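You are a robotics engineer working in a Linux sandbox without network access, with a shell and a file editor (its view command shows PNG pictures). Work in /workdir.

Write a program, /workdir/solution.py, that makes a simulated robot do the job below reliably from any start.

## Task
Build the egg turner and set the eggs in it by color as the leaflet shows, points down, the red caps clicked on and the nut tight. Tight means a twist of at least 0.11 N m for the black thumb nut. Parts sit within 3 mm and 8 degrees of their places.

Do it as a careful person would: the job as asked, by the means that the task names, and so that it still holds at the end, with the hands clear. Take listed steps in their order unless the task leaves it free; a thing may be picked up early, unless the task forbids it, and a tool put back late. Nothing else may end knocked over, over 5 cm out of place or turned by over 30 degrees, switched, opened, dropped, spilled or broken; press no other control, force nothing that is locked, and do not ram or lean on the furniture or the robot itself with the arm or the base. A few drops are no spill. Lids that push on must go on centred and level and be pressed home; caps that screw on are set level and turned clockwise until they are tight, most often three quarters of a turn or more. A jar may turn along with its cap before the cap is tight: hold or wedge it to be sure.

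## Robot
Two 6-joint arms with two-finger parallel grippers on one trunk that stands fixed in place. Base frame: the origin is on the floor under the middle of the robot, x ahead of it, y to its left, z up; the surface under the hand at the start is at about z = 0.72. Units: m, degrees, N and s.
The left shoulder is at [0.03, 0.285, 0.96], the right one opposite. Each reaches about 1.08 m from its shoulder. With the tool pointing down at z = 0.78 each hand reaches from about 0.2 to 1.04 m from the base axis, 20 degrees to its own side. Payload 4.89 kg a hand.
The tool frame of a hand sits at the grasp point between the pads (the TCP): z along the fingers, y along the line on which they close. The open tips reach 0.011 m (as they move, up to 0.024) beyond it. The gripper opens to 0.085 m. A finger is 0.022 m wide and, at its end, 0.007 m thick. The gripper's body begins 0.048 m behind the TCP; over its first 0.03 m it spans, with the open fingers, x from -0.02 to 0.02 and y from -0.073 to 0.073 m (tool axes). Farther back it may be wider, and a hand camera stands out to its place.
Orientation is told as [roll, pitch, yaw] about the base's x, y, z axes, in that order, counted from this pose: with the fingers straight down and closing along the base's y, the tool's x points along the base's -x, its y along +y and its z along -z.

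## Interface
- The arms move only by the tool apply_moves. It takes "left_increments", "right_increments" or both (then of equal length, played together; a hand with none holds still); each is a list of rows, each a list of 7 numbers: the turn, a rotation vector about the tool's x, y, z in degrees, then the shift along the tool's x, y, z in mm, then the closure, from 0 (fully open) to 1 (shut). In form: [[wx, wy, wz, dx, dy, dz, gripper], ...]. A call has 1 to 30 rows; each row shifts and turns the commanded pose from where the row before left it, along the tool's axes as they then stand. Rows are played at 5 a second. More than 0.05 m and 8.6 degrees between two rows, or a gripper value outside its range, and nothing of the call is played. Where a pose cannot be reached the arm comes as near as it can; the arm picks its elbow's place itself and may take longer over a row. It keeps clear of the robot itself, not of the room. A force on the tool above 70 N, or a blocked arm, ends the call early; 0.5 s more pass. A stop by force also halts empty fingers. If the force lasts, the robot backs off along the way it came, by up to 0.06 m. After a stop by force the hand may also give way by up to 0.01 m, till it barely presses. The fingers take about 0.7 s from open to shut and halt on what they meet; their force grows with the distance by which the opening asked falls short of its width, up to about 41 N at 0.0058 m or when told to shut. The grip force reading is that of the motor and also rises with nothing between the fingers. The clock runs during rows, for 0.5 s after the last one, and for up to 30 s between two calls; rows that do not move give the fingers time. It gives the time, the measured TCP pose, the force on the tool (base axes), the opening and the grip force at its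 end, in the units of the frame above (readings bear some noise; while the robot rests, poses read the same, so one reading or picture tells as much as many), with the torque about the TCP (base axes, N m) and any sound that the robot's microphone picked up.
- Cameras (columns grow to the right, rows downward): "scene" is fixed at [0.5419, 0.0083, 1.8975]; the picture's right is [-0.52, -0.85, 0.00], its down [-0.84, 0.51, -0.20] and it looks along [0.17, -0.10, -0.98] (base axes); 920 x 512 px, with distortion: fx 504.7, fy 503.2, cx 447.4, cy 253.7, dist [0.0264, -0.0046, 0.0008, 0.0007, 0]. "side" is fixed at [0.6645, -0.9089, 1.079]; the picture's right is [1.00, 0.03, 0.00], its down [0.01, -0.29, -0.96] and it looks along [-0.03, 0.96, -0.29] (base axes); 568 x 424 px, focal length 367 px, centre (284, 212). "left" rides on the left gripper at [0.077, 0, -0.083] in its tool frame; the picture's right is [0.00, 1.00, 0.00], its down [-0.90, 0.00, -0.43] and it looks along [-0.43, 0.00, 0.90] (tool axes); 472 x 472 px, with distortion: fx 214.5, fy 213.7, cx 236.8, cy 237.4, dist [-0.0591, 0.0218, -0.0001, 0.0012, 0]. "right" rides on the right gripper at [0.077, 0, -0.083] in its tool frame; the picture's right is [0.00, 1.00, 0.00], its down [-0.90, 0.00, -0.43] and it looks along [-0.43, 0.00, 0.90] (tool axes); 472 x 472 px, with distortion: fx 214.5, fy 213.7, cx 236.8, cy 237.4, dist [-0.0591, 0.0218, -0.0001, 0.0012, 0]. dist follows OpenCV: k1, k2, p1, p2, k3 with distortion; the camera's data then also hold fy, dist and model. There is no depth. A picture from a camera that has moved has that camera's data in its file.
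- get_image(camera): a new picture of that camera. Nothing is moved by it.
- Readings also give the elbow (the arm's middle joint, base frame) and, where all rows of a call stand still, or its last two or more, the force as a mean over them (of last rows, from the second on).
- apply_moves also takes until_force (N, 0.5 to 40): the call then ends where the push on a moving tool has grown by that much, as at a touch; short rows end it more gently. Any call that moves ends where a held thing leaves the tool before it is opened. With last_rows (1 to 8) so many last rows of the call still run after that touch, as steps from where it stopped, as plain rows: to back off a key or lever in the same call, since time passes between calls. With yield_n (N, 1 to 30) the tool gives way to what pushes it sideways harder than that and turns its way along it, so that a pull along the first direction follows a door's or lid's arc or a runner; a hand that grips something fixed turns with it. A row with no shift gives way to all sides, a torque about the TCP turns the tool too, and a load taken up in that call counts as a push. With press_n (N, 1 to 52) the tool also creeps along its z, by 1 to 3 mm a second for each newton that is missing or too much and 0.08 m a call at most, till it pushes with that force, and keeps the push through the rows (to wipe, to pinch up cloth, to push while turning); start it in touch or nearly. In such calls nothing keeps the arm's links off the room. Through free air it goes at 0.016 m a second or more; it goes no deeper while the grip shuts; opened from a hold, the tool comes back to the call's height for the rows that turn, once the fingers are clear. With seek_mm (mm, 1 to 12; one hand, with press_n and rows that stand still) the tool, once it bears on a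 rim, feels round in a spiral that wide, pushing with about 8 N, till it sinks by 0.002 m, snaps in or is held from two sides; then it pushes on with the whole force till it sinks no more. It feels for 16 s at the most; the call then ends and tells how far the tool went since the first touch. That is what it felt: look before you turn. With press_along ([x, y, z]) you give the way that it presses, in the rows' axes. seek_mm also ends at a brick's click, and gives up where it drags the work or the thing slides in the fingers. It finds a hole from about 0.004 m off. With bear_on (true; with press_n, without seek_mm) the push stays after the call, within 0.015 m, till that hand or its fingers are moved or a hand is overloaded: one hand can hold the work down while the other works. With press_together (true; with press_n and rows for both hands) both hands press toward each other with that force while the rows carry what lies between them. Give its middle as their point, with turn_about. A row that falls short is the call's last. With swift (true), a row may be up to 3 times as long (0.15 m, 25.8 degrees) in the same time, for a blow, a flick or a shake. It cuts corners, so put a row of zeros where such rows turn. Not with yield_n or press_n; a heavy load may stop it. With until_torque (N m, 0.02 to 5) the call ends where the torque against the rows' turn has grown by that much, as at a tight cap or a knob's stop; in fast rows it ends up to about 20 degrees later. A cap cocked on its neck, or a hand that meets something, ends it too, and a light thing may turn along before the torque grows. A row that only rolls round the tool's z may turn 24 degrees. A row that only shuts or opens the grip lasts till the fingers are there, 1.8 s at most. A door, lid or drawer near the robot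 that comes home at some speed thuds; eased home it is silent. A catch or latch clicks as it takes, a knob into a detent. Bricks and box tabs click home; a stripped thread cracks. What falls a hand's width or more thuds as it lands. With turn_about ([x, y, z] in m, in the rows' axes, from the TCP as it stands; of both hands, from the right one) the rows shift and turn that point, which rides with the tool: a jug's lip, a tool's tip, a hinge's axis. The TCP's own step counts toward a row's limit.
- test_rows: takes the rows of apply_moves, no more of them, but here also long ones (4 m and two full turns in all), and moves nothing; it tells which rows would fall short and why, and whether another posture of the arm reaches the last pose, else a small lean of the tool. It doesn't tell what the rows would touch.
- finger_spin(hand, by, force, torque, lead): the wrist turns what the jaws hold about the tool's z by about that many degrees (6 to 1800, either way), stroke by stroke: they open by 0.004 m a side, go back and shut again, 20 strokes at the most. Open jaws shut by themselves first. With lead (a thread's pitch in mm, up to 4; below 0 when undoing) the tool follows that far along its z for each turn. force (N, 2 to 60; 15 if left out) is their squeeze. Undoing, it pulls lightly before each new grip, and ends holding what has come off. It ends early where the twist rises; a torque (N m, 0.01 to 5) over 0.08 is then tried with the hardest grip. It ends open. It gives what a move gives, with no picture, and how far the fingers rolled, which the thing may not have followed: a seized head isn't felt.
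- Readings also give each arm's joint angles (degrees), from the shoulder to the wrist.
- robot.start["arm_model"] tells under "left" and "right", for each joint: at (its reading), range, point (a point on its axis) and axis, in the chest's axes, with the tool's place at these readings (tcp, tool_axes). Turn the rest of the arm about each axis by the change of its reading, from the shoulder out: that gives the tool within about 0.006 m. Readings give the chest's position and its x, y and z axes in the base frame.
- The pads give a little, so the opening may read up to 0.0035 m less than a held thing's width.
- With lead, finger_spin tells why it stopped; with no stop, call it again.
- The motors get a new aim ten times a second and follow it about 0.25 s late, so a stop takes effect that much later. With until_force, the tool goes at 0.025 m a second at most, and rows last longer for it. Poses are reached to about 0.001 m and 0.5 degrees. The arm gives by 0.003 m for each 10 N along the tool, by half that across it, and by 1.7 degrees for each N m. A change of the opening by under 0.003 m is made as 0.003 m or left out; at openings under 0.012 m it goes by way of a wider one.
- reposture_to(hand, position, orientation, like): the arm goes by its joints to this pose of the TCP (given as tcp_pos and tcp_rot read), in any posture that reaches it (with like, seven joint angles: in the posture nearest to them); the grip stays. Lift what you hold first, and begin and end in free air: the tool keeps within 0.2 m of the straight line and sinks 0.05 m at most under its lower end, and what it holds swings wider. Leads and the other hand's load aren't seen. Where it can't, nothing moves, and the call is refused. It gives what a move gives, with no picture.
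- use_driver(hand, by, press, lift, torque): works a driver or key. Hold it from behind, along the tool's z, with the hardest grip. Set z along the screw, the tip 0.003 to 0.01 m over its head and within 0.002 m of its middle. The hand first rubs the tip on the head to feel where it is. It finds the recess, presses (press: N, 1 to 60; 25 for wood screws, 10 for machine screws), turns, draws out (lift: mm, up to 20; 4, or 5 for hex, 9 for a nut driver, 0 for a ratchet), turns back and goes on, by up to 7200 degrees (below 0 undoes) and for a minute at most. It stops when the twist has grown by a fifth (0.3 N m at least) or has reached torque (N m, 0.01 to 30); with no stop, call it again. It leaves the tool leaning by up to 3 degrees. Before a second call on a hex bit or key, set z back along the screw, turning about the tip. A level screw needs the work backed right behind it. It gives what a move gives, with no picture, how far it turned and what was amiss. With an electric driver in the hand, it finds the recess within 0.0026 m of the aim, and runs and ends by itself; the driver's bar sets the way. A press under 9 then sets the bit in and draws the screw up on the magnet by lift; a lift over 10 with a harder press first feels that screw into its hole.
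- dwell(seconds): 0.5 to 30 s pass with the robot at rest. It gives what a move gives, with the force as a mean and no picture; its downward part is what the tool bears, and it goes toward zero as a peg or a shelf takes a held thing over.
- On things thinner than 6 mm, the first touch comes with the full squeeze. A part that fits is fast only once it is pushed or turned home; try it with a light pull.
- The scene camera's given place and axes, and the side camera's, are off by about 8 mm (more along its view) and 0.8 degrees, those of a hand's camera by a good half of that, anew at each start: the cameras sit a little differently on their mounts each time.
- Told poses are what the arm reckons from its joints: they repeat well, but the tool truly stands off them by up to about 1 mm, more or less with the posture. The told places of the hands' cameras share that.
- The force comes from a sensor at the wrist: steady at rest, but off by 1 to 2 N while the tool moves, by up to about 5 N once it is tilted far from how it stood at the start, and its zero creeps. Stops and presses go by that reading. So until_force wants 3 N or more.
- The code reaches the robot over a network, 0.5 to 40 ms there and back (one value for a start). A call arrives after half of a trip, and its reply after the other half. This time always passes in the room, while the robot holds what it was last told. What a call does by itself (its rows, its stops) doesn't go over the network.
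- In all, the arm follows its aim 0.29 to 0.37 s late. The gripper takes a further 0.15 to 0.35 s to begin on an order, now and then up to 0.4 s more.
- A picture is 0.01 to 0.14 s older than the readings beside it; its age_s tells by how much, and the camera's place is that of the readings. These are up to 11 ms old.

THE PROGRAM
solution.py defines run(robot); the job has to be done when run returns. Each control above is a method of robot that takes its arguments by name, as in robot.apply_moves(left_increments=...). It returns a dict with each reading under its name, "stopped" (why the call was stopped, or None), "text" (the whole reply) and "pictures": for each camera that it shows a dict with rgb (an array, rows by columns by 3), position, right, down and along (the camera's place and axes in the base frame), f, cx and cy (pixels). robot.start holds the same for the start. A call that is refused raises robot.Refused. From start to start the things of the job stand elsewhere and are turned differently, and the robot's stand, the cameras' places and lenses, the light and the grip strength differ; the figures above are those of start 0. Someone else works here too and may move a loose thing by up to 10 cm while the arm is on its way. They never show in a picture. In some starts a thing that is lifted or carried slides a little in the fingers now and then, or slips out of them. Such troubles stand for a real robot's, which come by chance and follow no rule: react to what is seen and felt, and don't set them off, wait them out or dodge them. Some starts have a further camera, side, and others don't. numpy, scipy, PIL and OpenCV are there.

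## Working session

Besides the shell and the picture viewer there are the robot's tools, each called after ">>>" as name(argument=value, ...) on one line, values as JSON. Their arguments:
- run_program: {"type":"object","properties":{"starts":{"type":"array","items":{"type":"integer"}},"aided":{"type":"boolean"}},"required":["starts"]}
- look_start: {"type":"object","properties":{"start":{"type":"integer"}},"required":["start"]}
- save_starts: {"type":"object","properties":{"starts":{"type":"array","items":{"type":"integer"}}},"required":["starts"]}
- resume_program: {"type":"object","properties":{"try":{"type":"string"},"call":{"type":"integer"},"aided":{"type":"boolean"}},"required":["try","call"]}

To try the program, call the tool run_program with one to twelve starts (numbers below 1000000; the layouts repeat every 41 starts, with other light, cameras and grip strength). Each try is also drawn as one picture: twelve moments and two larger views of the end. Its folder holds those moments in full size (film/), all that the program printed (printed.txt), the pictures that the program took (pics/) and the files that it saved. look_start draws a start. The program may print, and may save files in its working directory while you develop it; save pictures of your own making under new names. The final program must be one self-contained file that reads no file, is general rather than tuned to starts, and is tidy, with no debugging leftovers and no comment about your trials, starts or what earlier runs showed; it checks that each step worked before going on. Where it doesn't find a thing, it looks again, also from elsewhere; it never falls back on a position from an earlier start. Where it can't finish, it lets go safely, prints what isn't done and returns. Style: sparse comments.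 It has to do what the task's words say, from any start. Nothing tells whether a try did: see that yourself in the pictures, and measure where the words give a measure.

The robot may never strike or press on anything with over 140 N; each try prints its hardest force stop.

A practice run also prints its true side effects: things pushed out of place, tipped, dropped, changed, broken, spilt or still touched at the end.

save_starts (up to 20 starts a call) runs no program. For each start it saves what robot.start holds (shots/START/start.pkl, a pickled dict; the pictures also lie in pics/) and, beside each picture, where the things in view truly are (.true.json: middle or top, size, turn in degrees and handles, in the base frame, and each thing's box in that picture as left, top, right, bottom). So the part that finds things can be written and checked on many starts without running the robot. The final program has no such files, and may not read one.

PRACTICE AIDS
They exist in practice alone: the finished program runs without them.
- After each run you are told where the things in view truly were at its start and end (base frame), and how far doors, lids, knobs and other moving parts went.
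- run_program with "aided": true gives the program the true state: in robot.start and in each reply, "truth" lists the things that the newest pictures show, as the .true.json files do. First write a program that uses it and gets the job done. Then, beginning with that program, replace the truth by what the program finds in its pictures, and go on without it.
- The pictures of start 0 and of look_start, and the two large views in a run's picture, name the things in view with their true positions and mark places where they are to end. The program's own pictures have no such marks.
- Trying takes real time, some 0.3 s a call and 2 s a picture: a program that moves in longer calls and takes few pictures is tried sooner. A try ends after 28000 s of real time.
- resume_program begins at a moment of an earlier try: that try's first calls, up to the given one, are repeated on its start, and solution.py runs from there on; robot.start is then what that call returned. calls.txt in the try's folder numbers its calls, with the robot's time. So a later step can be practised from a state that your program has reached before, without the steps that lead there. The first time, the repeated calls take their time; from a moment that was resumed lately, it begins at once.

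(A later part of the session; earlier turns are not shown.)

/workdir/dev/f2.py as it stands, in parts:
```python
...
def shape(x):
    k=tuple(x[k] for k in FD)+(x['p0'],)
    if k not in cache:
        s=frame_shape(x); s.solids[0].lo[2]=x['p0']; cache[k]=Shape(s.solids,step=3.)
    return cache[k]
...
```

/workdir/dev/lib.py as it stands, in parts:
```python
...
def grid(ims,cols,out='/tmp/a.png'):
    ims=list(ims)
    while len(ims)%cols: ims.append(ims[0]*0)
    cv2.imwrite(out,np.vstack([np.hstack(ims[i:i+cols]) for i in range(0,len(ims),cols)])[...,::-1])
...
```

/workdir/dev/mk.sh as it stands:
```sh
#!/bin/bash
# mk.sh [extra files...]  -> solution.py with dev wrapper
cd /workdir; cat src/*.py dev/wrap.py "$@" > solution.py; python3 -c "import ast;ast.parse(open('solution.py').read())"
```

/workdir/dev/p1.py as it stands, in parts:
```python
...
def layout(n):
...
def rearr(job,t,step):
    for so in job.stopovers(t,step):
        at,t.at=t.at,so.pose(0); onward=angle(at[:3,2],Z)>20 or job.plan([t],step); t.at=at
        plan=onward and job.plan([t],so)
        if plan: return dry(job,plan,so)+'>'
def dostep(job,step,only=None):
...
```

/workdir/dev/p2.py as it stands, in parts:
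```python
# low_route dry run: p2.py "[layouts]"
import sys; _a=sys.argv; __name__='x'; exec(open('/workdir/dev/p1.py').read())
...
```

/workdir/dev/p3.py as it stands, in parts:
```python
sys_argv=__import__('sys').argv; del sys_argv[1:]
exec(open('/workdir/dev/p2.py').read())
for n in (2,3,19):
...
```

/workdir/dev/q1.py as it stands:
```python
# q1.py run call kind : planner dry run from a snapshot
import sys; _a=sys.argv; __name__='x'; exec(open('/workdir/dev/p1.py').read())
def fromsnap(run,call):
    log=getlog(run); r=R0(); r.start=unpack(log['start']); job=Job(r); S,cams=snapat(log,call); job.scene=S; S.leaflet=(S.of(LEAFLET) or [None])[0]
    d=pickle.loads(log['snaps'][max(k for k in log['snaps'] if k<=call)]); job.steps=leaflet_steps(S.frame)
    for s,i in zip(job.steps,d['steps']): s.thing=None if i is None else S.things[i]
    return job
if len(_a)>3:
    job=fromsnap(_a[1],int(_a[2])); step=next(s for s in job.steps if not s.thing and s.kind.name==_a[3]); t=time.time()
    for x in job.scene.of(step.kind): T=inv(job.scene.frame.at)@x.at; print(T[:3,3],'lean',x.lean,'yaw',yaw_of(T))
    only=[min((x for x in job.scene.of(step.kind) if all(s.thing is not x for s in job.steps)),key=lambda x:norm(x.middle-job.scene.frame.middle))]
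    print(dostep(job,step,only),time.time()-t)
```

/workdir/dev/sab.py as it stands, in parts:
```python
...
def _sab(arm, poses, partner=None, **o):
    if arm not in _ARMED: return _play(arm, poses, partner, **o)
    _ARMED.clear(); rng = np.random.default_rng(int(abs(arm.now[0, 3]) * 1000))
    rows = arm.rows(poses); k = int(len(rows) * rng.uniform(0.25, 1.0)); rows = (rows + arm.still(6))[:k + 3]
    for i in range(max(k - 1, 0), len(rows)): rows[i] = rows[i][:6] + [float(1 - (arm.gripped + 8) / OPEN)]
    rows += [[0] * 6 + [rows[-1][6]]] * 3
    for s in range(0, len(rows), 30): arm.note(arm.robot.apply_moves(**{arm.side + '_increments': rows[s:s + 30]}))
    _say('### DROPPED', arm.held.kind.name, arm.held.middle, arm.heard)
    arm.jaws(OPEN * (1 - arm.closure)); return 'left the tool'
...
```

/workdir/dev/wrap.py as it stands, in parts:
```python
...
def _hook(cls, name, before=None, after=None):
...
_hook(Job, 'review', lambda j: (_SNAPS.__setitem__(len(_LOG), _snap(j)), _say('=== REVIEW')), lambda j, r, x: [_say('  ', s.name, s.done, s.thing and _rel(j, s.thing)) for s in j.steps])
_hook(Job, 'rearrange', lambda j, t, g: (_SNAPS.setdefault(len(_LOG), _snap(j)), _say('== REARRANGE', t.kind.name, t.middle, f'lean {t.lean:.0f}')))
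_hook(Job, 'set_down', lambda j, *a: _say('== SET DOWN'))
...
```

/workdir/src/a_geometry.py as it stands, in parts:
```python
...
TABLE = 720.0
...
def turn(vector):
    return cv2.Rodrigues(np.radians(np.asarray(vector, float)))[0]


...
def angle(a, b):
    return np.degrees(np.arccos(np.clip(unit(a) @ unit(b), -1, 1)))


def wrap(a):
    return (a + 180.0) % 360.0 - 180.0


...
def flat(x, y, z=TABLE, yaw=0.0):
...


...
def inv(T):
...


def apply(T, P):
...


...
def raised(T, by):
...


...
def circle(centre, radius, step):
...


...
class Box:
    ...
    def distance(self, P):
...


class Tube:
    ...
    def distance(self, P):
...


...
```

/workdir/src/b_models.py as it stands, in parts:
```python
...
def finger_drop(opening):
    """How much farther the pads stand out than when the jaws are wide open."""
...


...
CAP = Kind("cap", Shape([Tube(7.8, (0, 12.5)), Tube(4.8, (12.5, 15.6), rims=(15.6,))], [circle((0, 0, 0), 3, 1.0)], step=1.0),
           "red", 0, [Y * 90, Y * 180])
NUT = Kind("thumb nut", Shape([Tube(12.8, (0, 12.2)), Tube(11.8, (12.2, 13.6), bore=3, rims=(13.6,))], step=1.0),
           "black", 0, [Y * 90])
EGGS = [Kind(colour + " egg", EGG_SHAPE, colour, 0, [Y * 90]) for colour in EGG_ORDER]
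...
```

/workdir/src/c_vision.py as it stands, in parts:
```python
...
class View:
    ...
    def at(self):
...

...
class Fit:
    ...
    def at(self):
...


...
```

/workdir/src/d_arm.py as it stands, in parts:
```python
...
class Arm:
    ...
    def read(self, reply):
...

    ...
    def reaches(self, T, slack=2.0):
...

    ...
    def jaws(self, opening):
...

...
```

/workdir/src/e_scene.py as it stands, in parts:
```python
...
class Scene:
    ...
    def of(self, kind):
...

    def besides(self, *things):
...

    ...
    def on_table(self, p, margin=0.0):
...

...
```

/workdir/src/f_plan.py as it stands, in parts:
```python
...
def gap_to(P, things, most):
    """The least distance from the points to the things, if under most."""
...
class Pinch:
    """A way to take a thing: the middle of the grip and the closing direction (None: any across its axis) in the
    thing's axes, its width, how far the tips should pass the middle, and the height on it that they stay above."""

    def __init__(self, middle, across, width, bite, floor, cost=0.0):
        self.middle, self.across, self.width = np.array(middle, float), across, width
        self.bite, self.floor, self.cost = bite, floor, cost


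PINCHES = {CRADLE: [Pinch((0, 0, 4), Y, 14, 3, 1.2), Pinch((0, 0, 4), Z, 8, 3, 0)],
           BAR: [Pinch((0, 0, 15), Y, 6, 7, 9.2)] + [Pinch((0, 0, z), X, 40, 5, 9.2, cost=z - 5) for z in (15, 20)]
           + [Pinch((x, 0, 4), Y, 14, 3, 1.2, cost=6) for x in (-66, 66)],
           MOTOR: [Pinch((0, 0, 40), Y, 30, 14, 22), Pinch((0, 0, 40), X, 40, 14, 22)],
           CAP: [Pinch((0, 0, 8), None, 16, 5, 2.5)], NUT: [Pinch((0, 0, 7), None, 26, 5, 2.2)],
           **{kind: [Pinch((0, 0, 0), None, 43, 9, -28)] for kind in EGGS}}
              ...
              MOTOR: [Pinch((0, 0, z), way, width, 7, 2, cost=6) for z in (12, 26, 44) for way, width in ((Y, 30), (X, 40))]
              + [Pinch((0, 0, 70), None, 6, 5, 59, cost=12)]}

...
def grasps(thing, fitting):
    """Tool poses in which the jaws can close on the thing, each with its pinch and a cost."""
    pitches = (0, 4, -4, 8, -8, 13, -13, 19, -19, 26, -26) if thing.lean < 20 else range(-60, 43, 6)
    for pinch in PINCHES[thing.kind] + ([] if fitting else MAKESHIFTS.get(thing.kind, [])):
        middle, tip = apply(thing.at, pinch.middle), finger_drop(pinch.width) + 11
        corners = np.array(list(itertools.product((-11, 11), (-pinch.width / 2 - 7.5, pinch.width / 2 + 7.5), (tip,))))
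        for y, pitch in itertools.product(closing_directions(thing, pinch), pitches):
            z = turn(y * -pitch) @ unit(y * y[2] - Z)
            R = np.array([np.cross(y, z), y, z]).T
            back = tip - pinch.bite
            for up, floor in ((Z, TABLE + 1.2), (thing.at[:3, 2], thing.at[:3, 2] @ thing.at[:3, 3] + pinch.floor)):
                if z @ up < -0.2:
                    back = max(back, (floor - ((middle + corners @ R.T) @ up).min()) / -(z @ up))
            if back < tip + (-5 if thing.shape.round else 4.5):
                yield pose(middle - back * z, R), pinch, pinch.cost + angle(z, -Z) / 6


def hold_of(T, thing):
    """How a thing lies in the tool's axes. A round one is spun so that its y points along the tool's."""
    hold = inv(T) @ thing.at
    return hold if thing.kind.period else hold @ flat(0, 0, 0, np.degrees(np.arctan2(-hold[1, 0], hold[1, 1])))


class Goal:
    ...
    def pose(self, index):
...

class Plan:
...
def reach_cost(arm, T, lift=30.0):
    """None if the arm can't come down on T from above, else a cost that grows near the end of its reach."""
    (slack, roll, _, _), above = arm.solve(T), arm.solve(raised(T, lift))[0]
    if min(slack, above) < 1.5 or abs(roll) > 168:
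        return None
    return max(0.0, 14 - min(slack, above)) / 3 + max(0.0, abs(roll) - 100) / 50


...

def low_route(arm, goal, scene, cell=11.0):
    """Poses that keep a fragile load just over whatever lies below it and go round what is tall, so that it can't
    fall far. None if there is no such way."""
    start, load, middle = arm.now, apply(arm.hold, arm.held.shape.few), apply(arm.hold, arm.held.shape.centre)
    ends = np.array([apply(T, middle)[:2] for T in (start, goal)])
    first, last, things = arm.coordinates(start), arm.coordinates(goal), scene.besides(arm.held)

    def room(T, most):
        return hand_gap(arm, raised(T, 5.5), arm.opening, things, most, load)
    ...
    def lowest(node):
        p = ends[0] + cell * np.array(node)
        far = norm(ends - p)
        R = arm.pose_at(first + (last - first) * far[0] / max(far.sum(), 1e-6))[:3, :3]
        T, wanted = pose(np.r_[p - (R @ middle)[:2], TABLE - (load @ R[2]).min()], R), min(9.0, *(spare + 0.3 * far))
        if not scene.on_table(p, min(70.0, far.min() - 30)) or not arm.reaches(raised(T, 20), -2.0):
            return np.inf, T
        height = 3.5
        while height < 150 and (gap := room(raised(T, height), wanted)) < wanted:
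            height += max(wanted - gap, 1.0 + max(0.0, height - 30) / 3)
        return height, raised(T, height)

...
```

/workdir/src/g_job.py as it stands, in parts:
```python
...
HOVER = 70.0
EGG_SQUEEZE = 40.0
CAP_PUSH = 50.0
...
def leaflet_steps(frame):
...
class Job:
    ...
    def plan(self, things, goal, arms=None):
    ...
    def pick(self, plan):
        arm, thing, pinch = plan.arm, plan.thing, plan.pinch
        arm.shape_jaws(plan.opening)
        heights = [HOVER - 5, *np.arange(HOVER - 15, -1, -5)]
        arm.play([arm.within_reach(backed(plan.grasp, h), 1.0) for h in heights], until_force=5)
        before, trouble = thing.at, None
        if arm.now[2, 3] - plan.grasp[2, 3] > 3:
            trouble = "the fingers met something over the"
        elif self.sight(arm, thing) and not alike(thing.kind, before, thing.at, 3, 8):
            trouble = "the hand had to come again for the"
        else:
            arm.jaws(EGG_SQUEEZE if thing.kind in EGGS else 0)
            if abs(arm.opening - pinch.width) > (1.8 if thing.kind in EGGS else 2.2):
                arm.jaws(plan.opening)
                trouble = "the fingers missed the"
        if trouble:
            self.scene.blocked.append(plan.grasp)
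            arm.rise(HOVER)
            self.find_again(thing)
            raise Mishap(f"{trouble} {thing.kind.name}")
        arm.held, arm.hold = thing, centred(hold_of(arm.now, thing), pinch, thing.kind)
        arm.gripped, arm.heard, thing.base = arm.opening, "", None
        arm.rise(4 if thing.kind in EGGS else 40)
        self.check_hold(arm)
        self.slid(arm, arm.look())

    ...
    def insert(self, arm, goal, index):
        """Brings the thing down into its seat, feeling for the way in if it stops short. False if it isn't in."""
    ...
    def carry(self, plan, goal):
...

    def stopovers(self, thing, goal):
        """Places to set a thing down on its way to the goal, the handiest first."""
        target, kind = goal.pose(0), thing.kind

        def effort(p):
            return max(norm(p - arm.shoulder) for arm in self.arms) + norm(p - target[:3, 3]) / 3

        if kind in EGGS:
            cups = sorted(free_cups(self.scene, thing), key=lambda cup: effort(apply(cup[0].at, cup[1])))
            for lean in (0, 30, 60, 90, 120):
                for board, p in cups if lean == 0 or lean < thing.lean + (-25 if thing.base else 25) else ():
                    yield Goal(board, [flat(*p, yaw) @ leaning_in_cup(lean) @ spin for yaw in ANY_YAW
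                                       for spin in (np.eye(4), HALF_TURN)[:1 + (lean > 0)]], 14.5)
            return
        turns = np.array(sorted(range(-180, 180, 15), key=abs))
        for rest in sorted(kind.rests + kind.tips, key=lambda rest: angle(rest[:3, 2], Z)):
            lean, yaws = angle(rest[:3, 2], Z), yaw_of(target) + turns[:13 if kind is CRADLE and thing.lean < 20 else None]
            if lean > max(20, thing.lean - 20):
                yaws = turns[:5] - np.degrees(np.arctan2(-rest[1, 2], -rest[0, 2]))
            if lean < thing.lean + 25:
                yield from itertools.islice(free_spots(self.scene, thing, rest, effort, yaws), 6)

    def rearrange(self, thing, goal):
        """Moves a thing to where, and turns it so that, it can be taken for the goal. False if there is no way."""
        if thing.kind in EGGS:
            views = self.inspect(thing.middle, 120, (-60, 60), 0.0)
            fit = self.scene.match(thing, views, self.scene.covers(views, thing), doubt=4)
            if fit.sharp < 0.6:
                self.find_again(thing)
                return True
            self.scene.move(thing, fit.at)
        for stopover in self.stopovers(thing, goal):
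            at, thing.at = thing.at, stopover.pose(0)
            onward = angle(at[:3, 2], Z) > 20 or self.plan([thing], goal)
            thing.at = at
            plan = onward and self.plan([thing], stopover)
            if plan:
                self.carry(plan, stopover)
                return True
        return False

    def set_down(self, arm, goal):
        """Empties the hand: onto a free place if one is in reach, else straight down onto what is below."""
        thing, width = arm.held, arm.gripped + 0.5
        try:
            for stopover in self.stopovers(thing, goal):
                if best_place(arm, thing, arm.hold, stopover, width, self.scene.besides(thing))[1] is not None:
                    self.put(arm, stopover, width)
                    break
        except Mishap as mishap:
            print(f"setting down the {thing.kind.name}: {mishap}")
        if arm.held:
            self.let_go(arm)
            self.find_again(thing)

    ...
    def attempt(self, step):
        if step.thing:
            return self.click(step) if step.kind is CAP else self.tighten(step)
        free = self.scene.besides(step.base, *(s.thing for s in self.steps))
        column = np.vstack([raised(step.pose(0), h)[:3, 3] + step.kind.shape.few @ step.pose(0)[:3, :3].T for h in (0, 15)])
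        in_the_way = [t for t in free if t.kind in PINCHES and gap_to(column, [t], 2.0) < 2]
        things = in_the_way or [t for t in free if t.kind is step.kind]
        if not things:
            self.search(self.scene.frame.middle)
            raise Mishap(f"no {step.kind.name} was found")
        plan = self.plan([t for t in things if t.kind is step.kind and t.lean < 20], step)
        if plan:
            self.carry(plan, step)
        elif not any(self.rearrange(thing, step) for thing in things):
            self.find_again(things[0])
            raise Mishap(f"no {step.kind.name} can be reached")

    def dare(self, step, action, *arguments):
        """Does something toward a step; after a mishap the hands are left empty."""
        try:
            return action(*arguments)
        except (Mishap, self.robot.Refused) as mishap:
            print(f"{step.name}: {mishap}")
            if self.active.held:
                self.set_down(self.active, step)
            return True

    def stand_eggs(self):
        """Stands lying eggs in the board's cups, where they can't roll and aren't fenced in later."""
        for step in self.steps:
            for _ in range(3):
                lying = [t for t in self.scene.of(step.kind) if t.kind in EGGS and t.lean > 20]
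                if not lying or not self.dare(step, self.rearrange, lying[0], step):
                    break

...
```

View /workdir/shots/26/pics/000_scene.png

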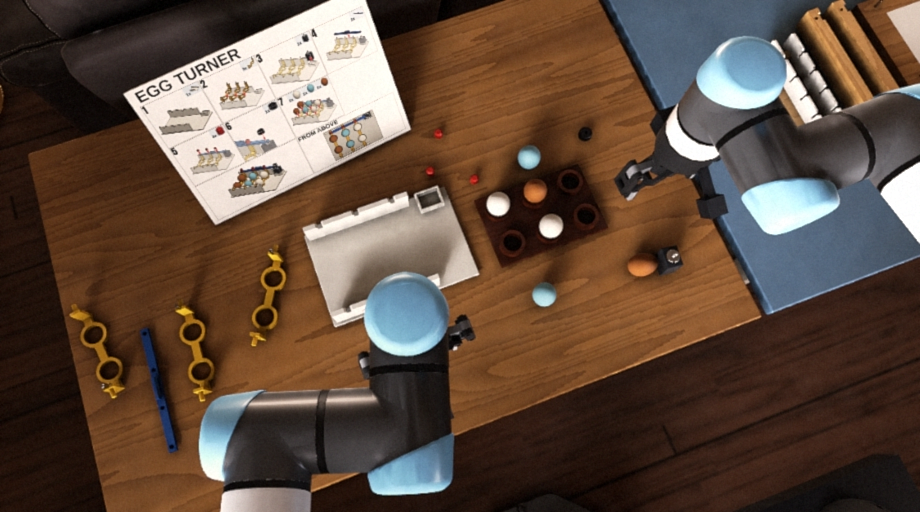

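```bash
cd /workdir && cat > /tmp/d1.py <<'EOF'
import sys; sys.argv=['x','[]']; exec(open('/workdir/dev/p2.py').read())
import inspect as _i
src=open('/workdir/src/f_plan.py').read(); src=src[src.index('def low_route'):].replace("        return None\n","        DBG.append((paths,lowest,target,spare)); return None\n"); DBG=[]
exec(src)
job,ok=layout(33); S=job.scene; job.steps=leaflet_steps(S.frame)
out=[dostep(job,step) for step in job.steps[:13]]
paths,lowest,target,spare=DBG[0]; print(len(paths),target,spare)
for i in range(-3,4): print([round(min(lowest((i,j))[0],999)) for j in range(-3,4)])
for i in range(-3,4): print([round(min(lowest((target[0]+i,target[1]+j))[0],999)) for j in range(-3,4)])
print(S.frame.at[:3,3],S.leaflet.at[:3,3],S.leaflet.middle)
EOF
python3 /tmp/d1.py
```

```text
2284 (np.int64(2), np.int64(42)) [9.   7.83]
[4, 4, 4, 4, 4, 4, 4]
[4, 4, 4, 4, 4, 4, 4]
[4, 4, 4, 4, 4, 4, 4]
[4, 4, 4, 4, 4, 4, 4]
[4, 4, 4, 4, 4, 4, 4]
[4, 4, 4, 4, 4, 4, 4]
[4, 4, 4, 4, 4, 4, 4]
[66, 66, 81, 80, 79, 65, 65]
[57, 67, 72, 72, 72, 56, 56]
[50, 49, 57, 56, 55, 51, 57]
[37, 50, 49, 183, 31, 52, 67]
[29, 33, 32, 32, 33, 52, 56]
[26, 31, 33, 39, 45, 47, 999]
[18, 39, 55, 52, 999, 999, 999]
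[795.34 104.05 720.  ] [1019.61   86.55  720.  ] [1109.61   85.34  847.66]
```

```bash
cd /workdir && cat > /tmp/e1.py <<'EOF'
import sys; sys.path.insert(0,'/workdir/dev'); from ed import sub
sub('src/f_plan.py',("""        if not scene.on_table(p, min(70.0, far.min() - 30)) or not arm.reaches(raised(T, 20), -2.0):""",
"""        if not scene.on_table(p, min(70.0, far.min() - 30)) or not arm.reaches(raised(T, 20), min(-2.0, far.min() - 30)):"""),
("(gap := room(raised(T, height), wanted)) < wanted:","(gap := room(raised(T, height), wanted)) < wanted - 0.01:"))
EOF
python3 /tmp/e1.py; (timeout 570 python3 dev/p2.py "[33,17,30,36,2,3]" > /tmp/o1.txt &  timeout 570 python3 dev/p2.py "[4,6,14,19,29,37]" > /tmp/o2.txt; wait); cat /tmp/o1.txt /tmp/o2.txt
```

```text
33 | L(n79 h32 hi0 g4.3 10s) L(n80 h32 hi0 g3.2 13s) L(n37 h32 hi0 g3.9 9s) R(n61 h32 hi0 g3.5 9s) R(n25 h32 hi0 g3.3 4s) R(n35 h32 hi0 g3.4 6s) 
17 | L(n80 h32 hi0 g3.5 12s) R(n55 h32 hi0 g3.5 11s) L(n35 h32 hi0 g3.5 11s) R(n54 h33 hi0 g3.5 9s) R(n22 h33 hi0 g3.5 8s) R(n33 h32 hi0 g3.5 3s) 
30 | R(n50 h33 hi0 g3.5 17s) R(n64 h33 hi0 g3.6 11s) R(n43 h32 hi0 g3.5 11s) R(n56 h39 hi4 g3.5 9s) R(n20 h32 hi0 g3.5 8s) R(n27 h32 hi0 g3.5 4s) 
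36 | L(n74 h32 hi0 g3.4 11s) L(n73 h32 hi0 g3.4 11s) L(n44 h32 hi0 g3.5 13s) R(n53 h32 hi0 g3.5 6s) R(n22 h33 hi0 g3.5 3s) R(n35 h32 hi0 g3.5 3s) 
2 R(n44 h31 hi0 g3.5 4s)> R(n9 h29 hi0 g9.0 0s)> | R(n60 h32 hi0 g3.5 13s) R(n68 h33 hi0 g3.5 12s) R(n30 h32 hi0 g3.5 11s) R(n37 h32 hi0 g3.3 7s) R(n29 h32 hi0 g3.5 4s) R(n35 h32 hi0 g3.5 3s) 
3 R(n40 h35 hi0 g4.6 4s)> R(n11 h29 hi0 g9.0 0s)> | R(n55 h33 hi0 g3.5 12s) R(n71 h32 hi0 g3.5 8s) R(n41 h32 hi0 g3.5 6s) R(n31 h33 hi0 g3.5 6s) R(n25 h32 hi0 g3.5 4s) R(n39 h32 hi0 g3.3 4s) 
4 L(n25 h28 hi0 g3.8 1s)> R(n41 h33 hi0 g3.4 4s)> | R(n68 h35 hi0 g3.5 15s) R(n75 h32 hi0 g3.5 11s) R(n29 h32 hi0 g3.5 12s) R(n29 h33 hi0 g3.5 7s) R(n28 h32 hi0 g3.5 3s) R(n38 h32 hi0 g3.5 5s) 
6 R(n28 h28 hi0 g3.9 2s)> | R(n51 h33 hi0 g3.5 14s) R(n52 h32 hi0 g3.5 12s) R(n40 h32 hi0 g3.5 7s) R(n52 h32 hi0 g3.5 8s) R(n27 h32 hi0 g3.5 3s) R(n45 h33 hi0 g3.4 5s) 
14 L(n15 h28 hi0 g3.6 0s)> | R(n53 h33 hi0 g3.5 16s) R(n64 h32 hi0 g3.5 12s) R(n40 h33 hi0 g3.5 6s) R(n54 h32 hi0 g3.5 8s) R(n31 h32 hi0 g3.5 9s) R(n23 h32 hi0 g3.4 3s) 
19 R(n30 h31 hi0 g5.7 2s)> R(n8 h29 hi0 g9.0 0s)> | L(n78 h32 hi0 g4.2 13s) L(n57 h33 hi0 g3.2 13s) L(n38 h33 hi0 g3.5 11s) R(n55 h33 hi0 g3.3 8s) R(n23 h32 hi0 g3.5 9s) R(n31 h32 hi0 g3.5 3s) 
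29 R(n61 h28 hi0 g3.5 4s)> | R(n35 h33 hi0 g3.2 9s) R(n47 h32 hi0 g3.5 11s) R(n41 h33 hi0 g3.5 12s) R(n53 h32 hi0 g3.1 9s) R(n27 h33 hi0 g3.5 9s) R(n34 h32 hi0 g4.0 4s) 
37 R(n36 h28 hi0 g3.8 2s)> | L(n45 h33 hi0 g3.5 11s) L(n40 h33 hi0 g3.5 10s) L(n37 h33 hi0 g3.2 6s) R(n52 h32 hi0 g3.5 7s) R(n25 h32 hi0 g3.4 8s) R(n33 h32 hi0 g3.5 5s) 
```

```bash
cd /workdir && cat > /tmp/e1.py <<'EOF'
import sys; sys.path.insert(0,'/workdir/dev'); from ed import sub
sub('src/f_plan.py',("""              + [Pinch((0, 0, 70), None, 6, 5, 59, cost=12)]}""","""              + [Pinch((0, 0, 70), None, 6, 5, 59, cost=12)],
              **{kind: [Pinch((0, 0, 0), Z, 57, 9, -28, cost=20)] for kind in EGGS}}"""),
('''    """How a thing lies in the tool's axes. A round one is spun so that its y points along the tool's."""
    hold = inv(T) @ thing.at
    return hold if thing.kind.period else hold @ flat(0, 0, 0, np.degrees(np.arctan2(-hold[1, 0], hold[1, 1])))''',
'''    """How a thing lies in the tool's axes. A round one is spun so that its y points along the tool's y, or its x."""
    hold = inv(T) @ thing.at
    x, y = hold[int(abs(hold[1, 2]) < 0.7), :2]
    return hold if thing.kind.period else hold @ flat(0, 0, 0, np.degrees(np.arctan2(-x, y)))'''))
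sub('src/g_job.py',("EGG_SQUEEZE = 40.0","EGG_SQUEEZE = 3.0"),
("arm.jaws(EGG_SQUEEZE if thing.kind in EGGS else 0)","arm.jaws(pinch.width - EGG_SQUEEZE if thing.kind in EGGS else 0)"),
('''    def stopovers(self, thing, goal):
        """Places to set a thing down on its way to the goal, the handiest first."""
        target, kind = goal.pose(0), thing.kind
''','''    def step_for(self, thing):
        return next(s for s in self.steps if s.kind is thing.kind and s.thing in (None, thing))

    def stopovers(self, thing):
        """Places to set a thing down on its way to its seat, the handiest first."""
        target, kind = self.step_for(thing).pose(0), thing.kind
'''),
('''    def rearrange(self, thing, goal):
        """Moves a thing to where, and turns it so that, it can be taken for the goal. False if there is no way."""''',
'''    def rearrange(self, thing):
        """Moves a thing to where, and turns it so that, it can be taken for its seat. False if there is no way."""'''),
('''        for stopover in self.stopovers(thing, goal):
            at, thing.at = thing.at, stopover.pose(0)
            onward = angle(at[:3, 2], Z) > 20 or self.plan([thing], goal)
''','''        for stopover in self.stopovers(thing):
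            at, thing.at = thing.at, stopover.pose(0)
            onward = angle(at[:3, 2], Z) > 20 or self.plan([thing], self.step_for(thing))
'''),
("def set_down(self, arm, goal):","def set_down(self, arm):"),
("""            for stopover in self.stopovers(thing, goal):
                if best_place""","""            for stopover in self.stopovers(thing):
                if best_place"""),
("self.set_down(self.active, step)","self.set_down(self.active)"),
("self.dare(step, self.rearrange, lying[0], step)","self.dare(step, self.rearrange, lying[0])"),
("""        free = self.scene.besides(step.base, *(s.thing for s in self.steps))
""","""        free = [t for t in self.scene.besides(*(s.thing for s in self.steps)) if t.kind in PINCHES]
"""),
("[t for t in free if t.kind in PINCHES and gap_to(column, [t], 2.0) < 2]","[t for t in free if gap_to(column, [t], 2.0) < 2]"),
("""        if plan:
            self.carry(plan, step)
        elif not any(self.rearrange(thing, step) for thing in things):
""","""        neighbours = [t for t in free if t not in things and gap_to(t.points, things, 25.0) < 25]
        if plan:
            self.carry(plan, step)
        elif not any(map(self.rearrange, things + neighbours)):
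"""))
sub('dev/wrap.py',("_hook(Job, 'rearrange', lambda j, t, g:","_hook(Job, 'rearrange', lambda j, t:"))
sub('dev/p1.py',("job.stopovers(t,step)","job.stopovers(t)"),("or job.plan([t],step); t.at=at","or job.plan([t],job.step_for(t)); t.at=at"))
EOF
python3 /tmp/e1.py
cat > dev/q2.py <<'EOF'
# q2.py "[layouts]" step_index count : drop the step's part at random resting poses near things and see if the planner copes
import sys; _a=sys.argv; __name__='x'; exec(open('/workdir/dev/p1.py').read())
K,N=int(_a[2]),int(_a[3]); IM=[]
for n in eval(_a[1]):
    job,ok=layout(n); S=job.scene; job.steps=leaflet_steps(S.frame); rng=np.random.default_rng(n+K)
    for step in job.steps[:K]: dostep(job,step)
    step=job.steps[K]; thing=[t for t in S.of(step.kind) if all(s.thing is not t for s in job.steps)][0]; home=thing.middle; out=[]
    keep=[(t,t.at,t.base) for t in S.things]
    for _ in range(N):
        for t,at,b in keep: t.at,t.base=at,b
        step.thing=None; thing.base=None; others=S.besides(thing)
        while True:
            u=rng.uniform(0,1)**0.5; p=home*(1-u)+step.pose(0)[:3,3]*u+rng.normal(size=3)*45
            rest=step.kind.rests[rng.integers(len(step.kind.rests))] if step.kind not in EGGS else pose(Z*21.5,turn(Y*84))
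            T=flat(*p[:2],TABLE,rng.uniform(0,360))@rest
            if S.frame.distance(np.array([[*p[:2],TABLE+4]]))[0]<0: T=raised(T,6.4)
            g=gap_to(apply(raised(T,0.6),thing.shape.points),others,50.)
            if g>0 and S.on_table(p,30) and (g<8 or rng.random()<0.15): break
        thing.at=T; t0=time.time(); r=dostep(job,step,[thing])
        if 'FAIL' in r:
            for x in [t for t in S.besides(thing,*[s.thing for s in job.steps]) if t.kind in PINCHES and gap_to(t.points,[thing],25.)<25]:
                r+='+'+(rearr(job,x,None) or 'x')
            r+=dostep(job,step,[thing]) if '+' in r else ''
        out.append(r+('(%.0fs)'%(time.time()-t0) if time.time()-t0>20 else ''))
        if r.endswith('FAIL') or r.endswith('x'):
            im=np.full((300,300,3),255,np.uint8); c=thing.middle; px=lambda Q:np.c_[150-(Q[:,1]-c[1])/1.3,150-(Q[:,0]-c[0])/1.3].astype(int)
            for x in S.besides():
                for q in px(apply(x.at,x.shape.points)): cv2.circle(im,tuple(map(int,q)),0,(255,0,0) if x is thing else (120,120,120))
            cv2.putText(im,f'{n} {c[:2].round()} lean {thing.lean:.0f}',(4,14),0,0.45,(0,0,0),1); IM.append(im)
    print(n,step.name,*out,flush=True)
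if IM: grid(IM[:15],5,f'/tmp/q{K}.png')
EOF
(timeout 570 python3 dev/q2.py "[1,8,17]" 11 10 > /tmp/o1.txt 2>&1 &  timeout 570 python3 dev/q2.py "[1,8,17]" 6 10 > /tmp/o2.txt 2>&1; wait); cat /tmp/o1.txt /tmp/o2.txt
```

```text
1 back blue egg R18/66>R R24/60>R R36/48>R R33/54>R R24/60>R R24/60>R R54/30>R R18/66>R R48/36>R R54/30>R
8 back blue egg L24/60>L L30/47>L0/30>L R33/54>R8/8 L33/54>L L16/48>L0/30>L L30/54>L L16/60>L0/30>L L15/54>L0/30>L R28/60>L FAIL
17 back blue egg R42/42>R13/13 FAIL(24s) R24/60>R13/13 R30/54>R13/13 R44/42>R13/13 R15/54>R19/11>R13/13 R30/54>R13/13 R15/54>R0/30>R13/13 R39/48>R13/13 R44/42>R13/13
1 cap 2 FAIL FAIL(40s) FAIL(24s) FAIL FAIL(41s) FAIL FAIL(23s) FAIL(25s) FAIL L12/12>L42/48>L
8 cap 2 FAIL FAIL L4/4 FAIL R42/48>R42/48>L R18/18>R42/48>L FAIL(23s) R6/6>R42/48>L L>L36/54>L42/48>L(24s) FAIL
17 cap 2 FAIL FAIL FAIL FAIL(44s) FAIL FAIL(29s) FAIL FAIL L FAIL
```

View /tmp/q6.png

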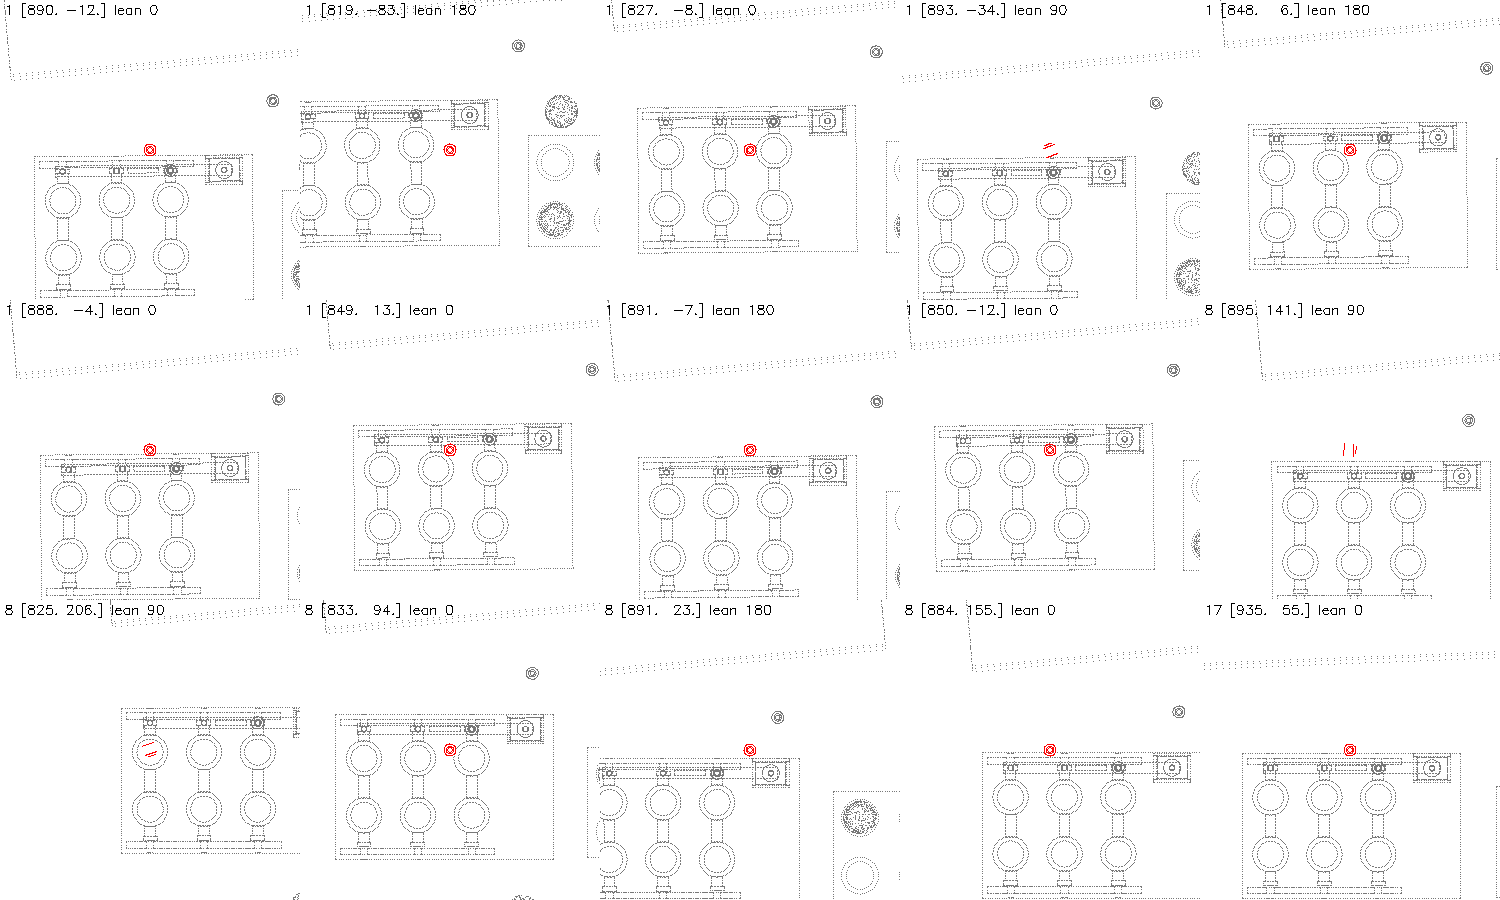

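View /tmp/q11.png

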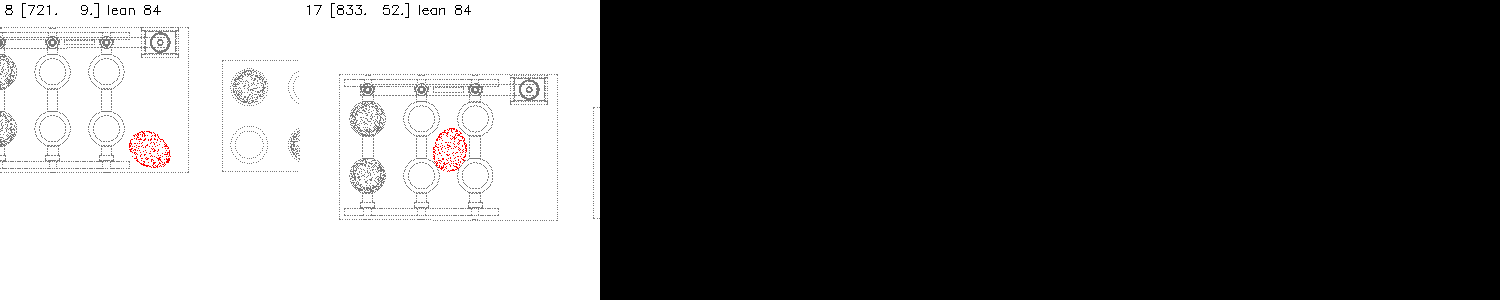

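```bash
cd /workdir && cat > /tmp/e1.py <<'EOF'
import sys; sys.path.insert(0,'/workdir/dev'); from ed import sub
sub('src/f_plan.py',("""              **{kind: [Pinch((0, 0, 0), Z, 57, 9, -28, cost=20)] for kind in EGGS}}""",
"""              CAP: [Pinch((0, 0, 8), None, 16, bite, 2.5, cost=8, aside=x) for x, bite in ((7.5, 3), (-7.5, 3), (0, -2))],
              NUT: [Pinch((0, 0, 7), None, 26, bite, 2.2, cost=8, aside=x) for x, bite in ((7.5, 3), (-7.5, 3), (0, -1))],
              **{kind: [Pinch((0, 0, 0), Z, 57, 9, -28, cost=20)]
                 + [Pinch((0, 0, 0), None, 43, bite, -28, cost=cost, aside=x)
                    for x, bite, cost in ((6, 6, 12), (-6, 6, 12), (0, 3, 12), (0, -2.5, 24))] for kind in EGGS}}"""),
('''    thing's axes, its width, how far the tips should pass the middle, and the height on it that they stay above."""

    def __init__(self, middle, across, width, bite, floor, cost=0.0):
        self.middle, self.across, self.width = np.array(middle, float), across, width
        self.bite, self.floor, self.cost = bite, floor, cost
''','''    thing's axes, its width, how far the tips should pass the middle, the height on it that they stay above, and how
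    far the pads stand aside."""

    def __init__(self, middle, across, width, bite, floor, cost=0.0, aside=0.0):
        self.middle, self.across, self.width = np.array(middle, float), across, width
        self.bite, self.floor, self.cost, self.aside = bite, floor, cost, aside
'''),
("""        middle, tip = apply(thing.at, pinch.middle), finger_drop(pinch.width) + 11
""","""        tip = finger_drop(pinch.width) + 11
"""),
("""            back = tip - pinch.bite
""","""            middle, back = apply(thing.at, pinch.middle) + pinch.aside * R[:, 0], tip - pinch.bite
"""),
("            if back < tip + (-5 if thing.shape.round else 4.5):","            if back <= tip - min(pinch.bite, 5 if thing.shape.round else -4.5):"))
EOF
python3 /tmp/e1.py; (timeout 570 python3 dev/q2.py "[8,17]" 11 10 > /tmp/o1.txt 2>&1 &  timeout 570 python3 dev/q2.py "[1]" 6 10 > /tmp/o2.txt 2>&1; wait); cat /tmp/o1.txt /tmp/o2.txt
```

```text
8 back blue egg L24/60>L L38/59>L R33/54>R8/8 L33/54>L R28/60>R8/8 R30/54>R8/8 R16/60>R6/24>R8/8 L18/66>L R28/60>L L16/48>L0/30>L
17 back blue egg R42/42>R13/13 R18/66>R13/13 R24/60>R13/13 R30/54>R13/13 R44/42>R13/13 R23/66>R13/13 R30/54>R13/13 R28/60>R13/13 R39/48>R13/13 R44/42>R13/13
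1 cap 2 FAIL(39s) L42/48>L42/48>L FAIL(80s) FAIL FAIL(152s) FAIL(38s) FAIL(67s) FAIL(91s) FAIL(67s) L12/12>L42/48>L
```

```bash
cd /workdir && sed -i "s/^_DROPS = .*/_DROPS = {'brown egg': [1, 4], 'blue egg': [1, 4], 'white egg': [1, 4]}/; s/rng.uniform(0.25, 1.0)/rng.uniform(0.5, 1.0)/" dev/sab.py && dev/mk.sh dev/sab.py
```

```text
(no output)
```

>>> run_program(starts=[26,33], aided=true)

```text
start 26: the program ran to its end; ended at 2574 s after 871 calls; force stops 1, the hardest at 70 N; side effects: none; picture: runs/016_start26/film.png
truly, at the start (base frame, m): yellow egg cradle middle [0.791, 0.338, 0.752], turned -119.0 degrees; yellow egg cradle middle [0.8, 0.646, 0.752], turned 100.0 degrees; yellow egg cradle middle [0.742, 0.487, 0.752], turned -92.0 degrees; turner motor middle [0.593, -0.373, 0.758], turned -7.0 degrees; blue link bar middle [0.702, 0.568, 0.731], turned 179.0 degrees; brown setting egg middle [0.803, -0.195, 0.758], turned -90.0 degrees; brown setting egg middle [0.604, -0.33, 0.741], turned 166.0 degrees; blue setting egg middle [0.613, -0.135, 0.748], turned 141.0 degrees; blue setting egg middle [0.874, -0.213, 0.748], turned -94.0 degrees; white setting egg middle [0.803, -0.12, 0.758], turned -90.0 degrees; white setting egg middle [0.728, -0.195, 0.758], turned -90.0 degrees; red pin cap middle [0.923, -0.028, 0.728], turned -133.0 degrees; red pin cap middle [0.877, -0.103, 0.728], turned 126.0 degrees; red pin cap middle [0.993, -0.071, 0.728], turned 72.0 degrees; black thumb nut middle [0.89, -0.343, 0.727], turned 178.0 degrees; six-cup egg board middle [0.765, -0.195, 0.732], turned -90.0 degrees
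truly, at the end (base frame, m): yellow egg cradle middle [0.903, 0.051, 0.772], turned -96.0 degrees; yellow egg cradle middle [0.911, 0.121, 0.772], turned -96.0 degrees; yellow egg cradle middle [0.896, -0.02, 0.772], turned -96.0 degrees; turner motor middle [0.963, -0.096, 0.766], turned 83.0 degrees; blue link bar middle [0.974, 0.008, 0.797], turned 84.0 degrees; brown setting egg middle [0.874, 0.125, 0.763], turned -3.0 degrees; brown setting egg middle [0.948, 0.117, 0.763], turned -19.0 degrees; blue setting egg middle [0.939, 0.047, 0.763], turned 136.0 degrees; blue setting egg middle [0.866, 0.055, 0.763], turned -123.0 degrees; white setting egg middle [0.933, -0.024, 0.763], turned -165.0 degrees; white setting egg middle [0.859, -0.015, 0.763], turned -76.0 degrees; red pin cap middle [0.977, 0.043, 0.804], turned 168.0 degrees; red pin cap middle [0.971, -0.028, 0.802], turned 75.0 degrees; red pin cap middle [0.985, 0.112, 0.804], turned 90.0 degrees; black thumb nut middle [0.963, -0.096, 0.801], turned -163.0 degrees
back brown egg: the brown egg slipped out
back brown egg: no way to take the brown egg showed
back brown egg: no way to take the brown egg showed
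front brown egg: no way to take the brown egg showed
link bar: the link bar slipped out
front brown egg: the brown egg didn't go in
setting down the brown egg: the brown egg didn't go in
front brown egg: the brown egg didn't go in
front brown egg: the brown egg didn't go in
front brown egg: the brown egg didn't go in
setting down the brown egg: the brown egg slipped out
back blue egg: the blue egg slipped out
front blue egg: the blue egg slipped out
front blue egg: no blue egg can be reached
front blue egg: no blue egg can be reached
front blue egg: no blue egg can be reached
front blue egg: no blue egg can be reached
front blue egg: no blue egg can be reached
front blue egg: no blue egg can be reached
front blue egg: no blue egg can be reached
back white egg: the white egg slipped out
front white egg: the white egg slipped out
front blue egg: no blue egg can be reached
not done: cradle 2, cradle 3

start 33: the program ran to its end; ended at 1788 s after 786 calls; force stops 0; side effects: turner white egg2 broken; picture: runs/016_start33/film.png
truly, at the start (base frame, m): yellow egg cradle middle [0.882, 0.301, 0.752], turned -102.0 degrees; yellow egg cradle middle [0.731, 0.39, 0.752], turned -87.0 degrees; yellow egg cradle middle [0.79, 0.461, 0.752], turned -90.0 degrees; turner motor middle [0.575, -0.207, 0.758], turned 38.0 degrees; blue link bar middle [0.922, 0.584, 0.731], turned 44.0 degrees; brown setting egg middle [0.82, -0.171, 0.758], turned -92.0 degrees; brown setting egg middle [0.645, -0.307, 0.748], turned 162.0 degrees; blue setting egg middle [0.61, -0.032, 0.748], turned 2.0 degrees; blue setting egg middle [0.736, -0.322, 0.748], turned 176.0 degrees; white setting egg middle [0.822, -0.097, 0.758], turned -92.0 degrees; white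 setting egg middle [0.745, -0.169, 0.758], turned -92.0 degrees; red pin cap middle [0.956, 0.132, 0.728], turned 102.0 degrees; red pin cap middle [0.935, -0.173, 0.728], turned -161.0 degrees; red pin cap middle [0.891, -0.157, 0.728], turned 32.0 degrees; black thumb nut middle [0.881, -0.388, 0.727], turned -114.0 degrees; egg turner frame middle [0.79, 0.1, 0.751], turned -90.0 degrees
truly, at the end (base frame, m): yellow egg cradle middle [0.79, 0.135, 0.772], turned -90.0 degrees; yellow egg cradle middle [0.791, 0.065, 0.772], turned -90.0 degrees; yellow egg cradle middle [0.79, 0.205, 0.772], turned -90.0 degrees; turner motor middle [0.865, -0.005, 0.766], turned 89.0 degrees; blue link bar middle [0.866, 0.1, 0.797], turned 91.0 degrees; brown setting egg middle [0.753, 0.205, 0.763], turned 114.0 degrees; brown setting egg middle [0.827, 0.205, 0.763], turned -169.0 degrees; blue setting egg middle [0.827, 0.135, 0.763], turned -42.0 degrees; blue setting egg middle [0.753, 0.135, 0.763], turned -106.0 degrees; white setting egg middle [0.828, 0.065, 0.763], turned -42.0 degrees; white setting egg middle [-9.78, -3.081, -59.993], turned -48.0 degrees; red pin cap middle [0.866, 0.065, 0.802], turned 75.0 degrees; red pin cap middle [0.865, 0.205, 0.802], turned -147.0 degrees; red pin cap middle [0.865, 0.135, 0.802], turned 39.0 degrees; black thumb nut middle [0.865, -0.005, 0.801], turned -90.0 degrees
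link bar: the link bar slipped out
back brown egg: the brown egg slipped out
front brown egg: the brown egg slipped out
back blue egg: the blue egg wasn't where it had been
back blue egg: the blue egg slipped out
front blue egg: the blue egg slipped out
back white egg: the white egg slipped out
back white egg: the white egg didn't go in
front white egg: no white egg was found
front white egg: no white egg was found
front white egg: no white egg was found
front white egg: no white egg was found
front white egg: no white egg was found
front white egg: no white egg was found
front white egg: no white egg was found
front white egg: no white egg was found
not done: cradle 2, front white egg
```

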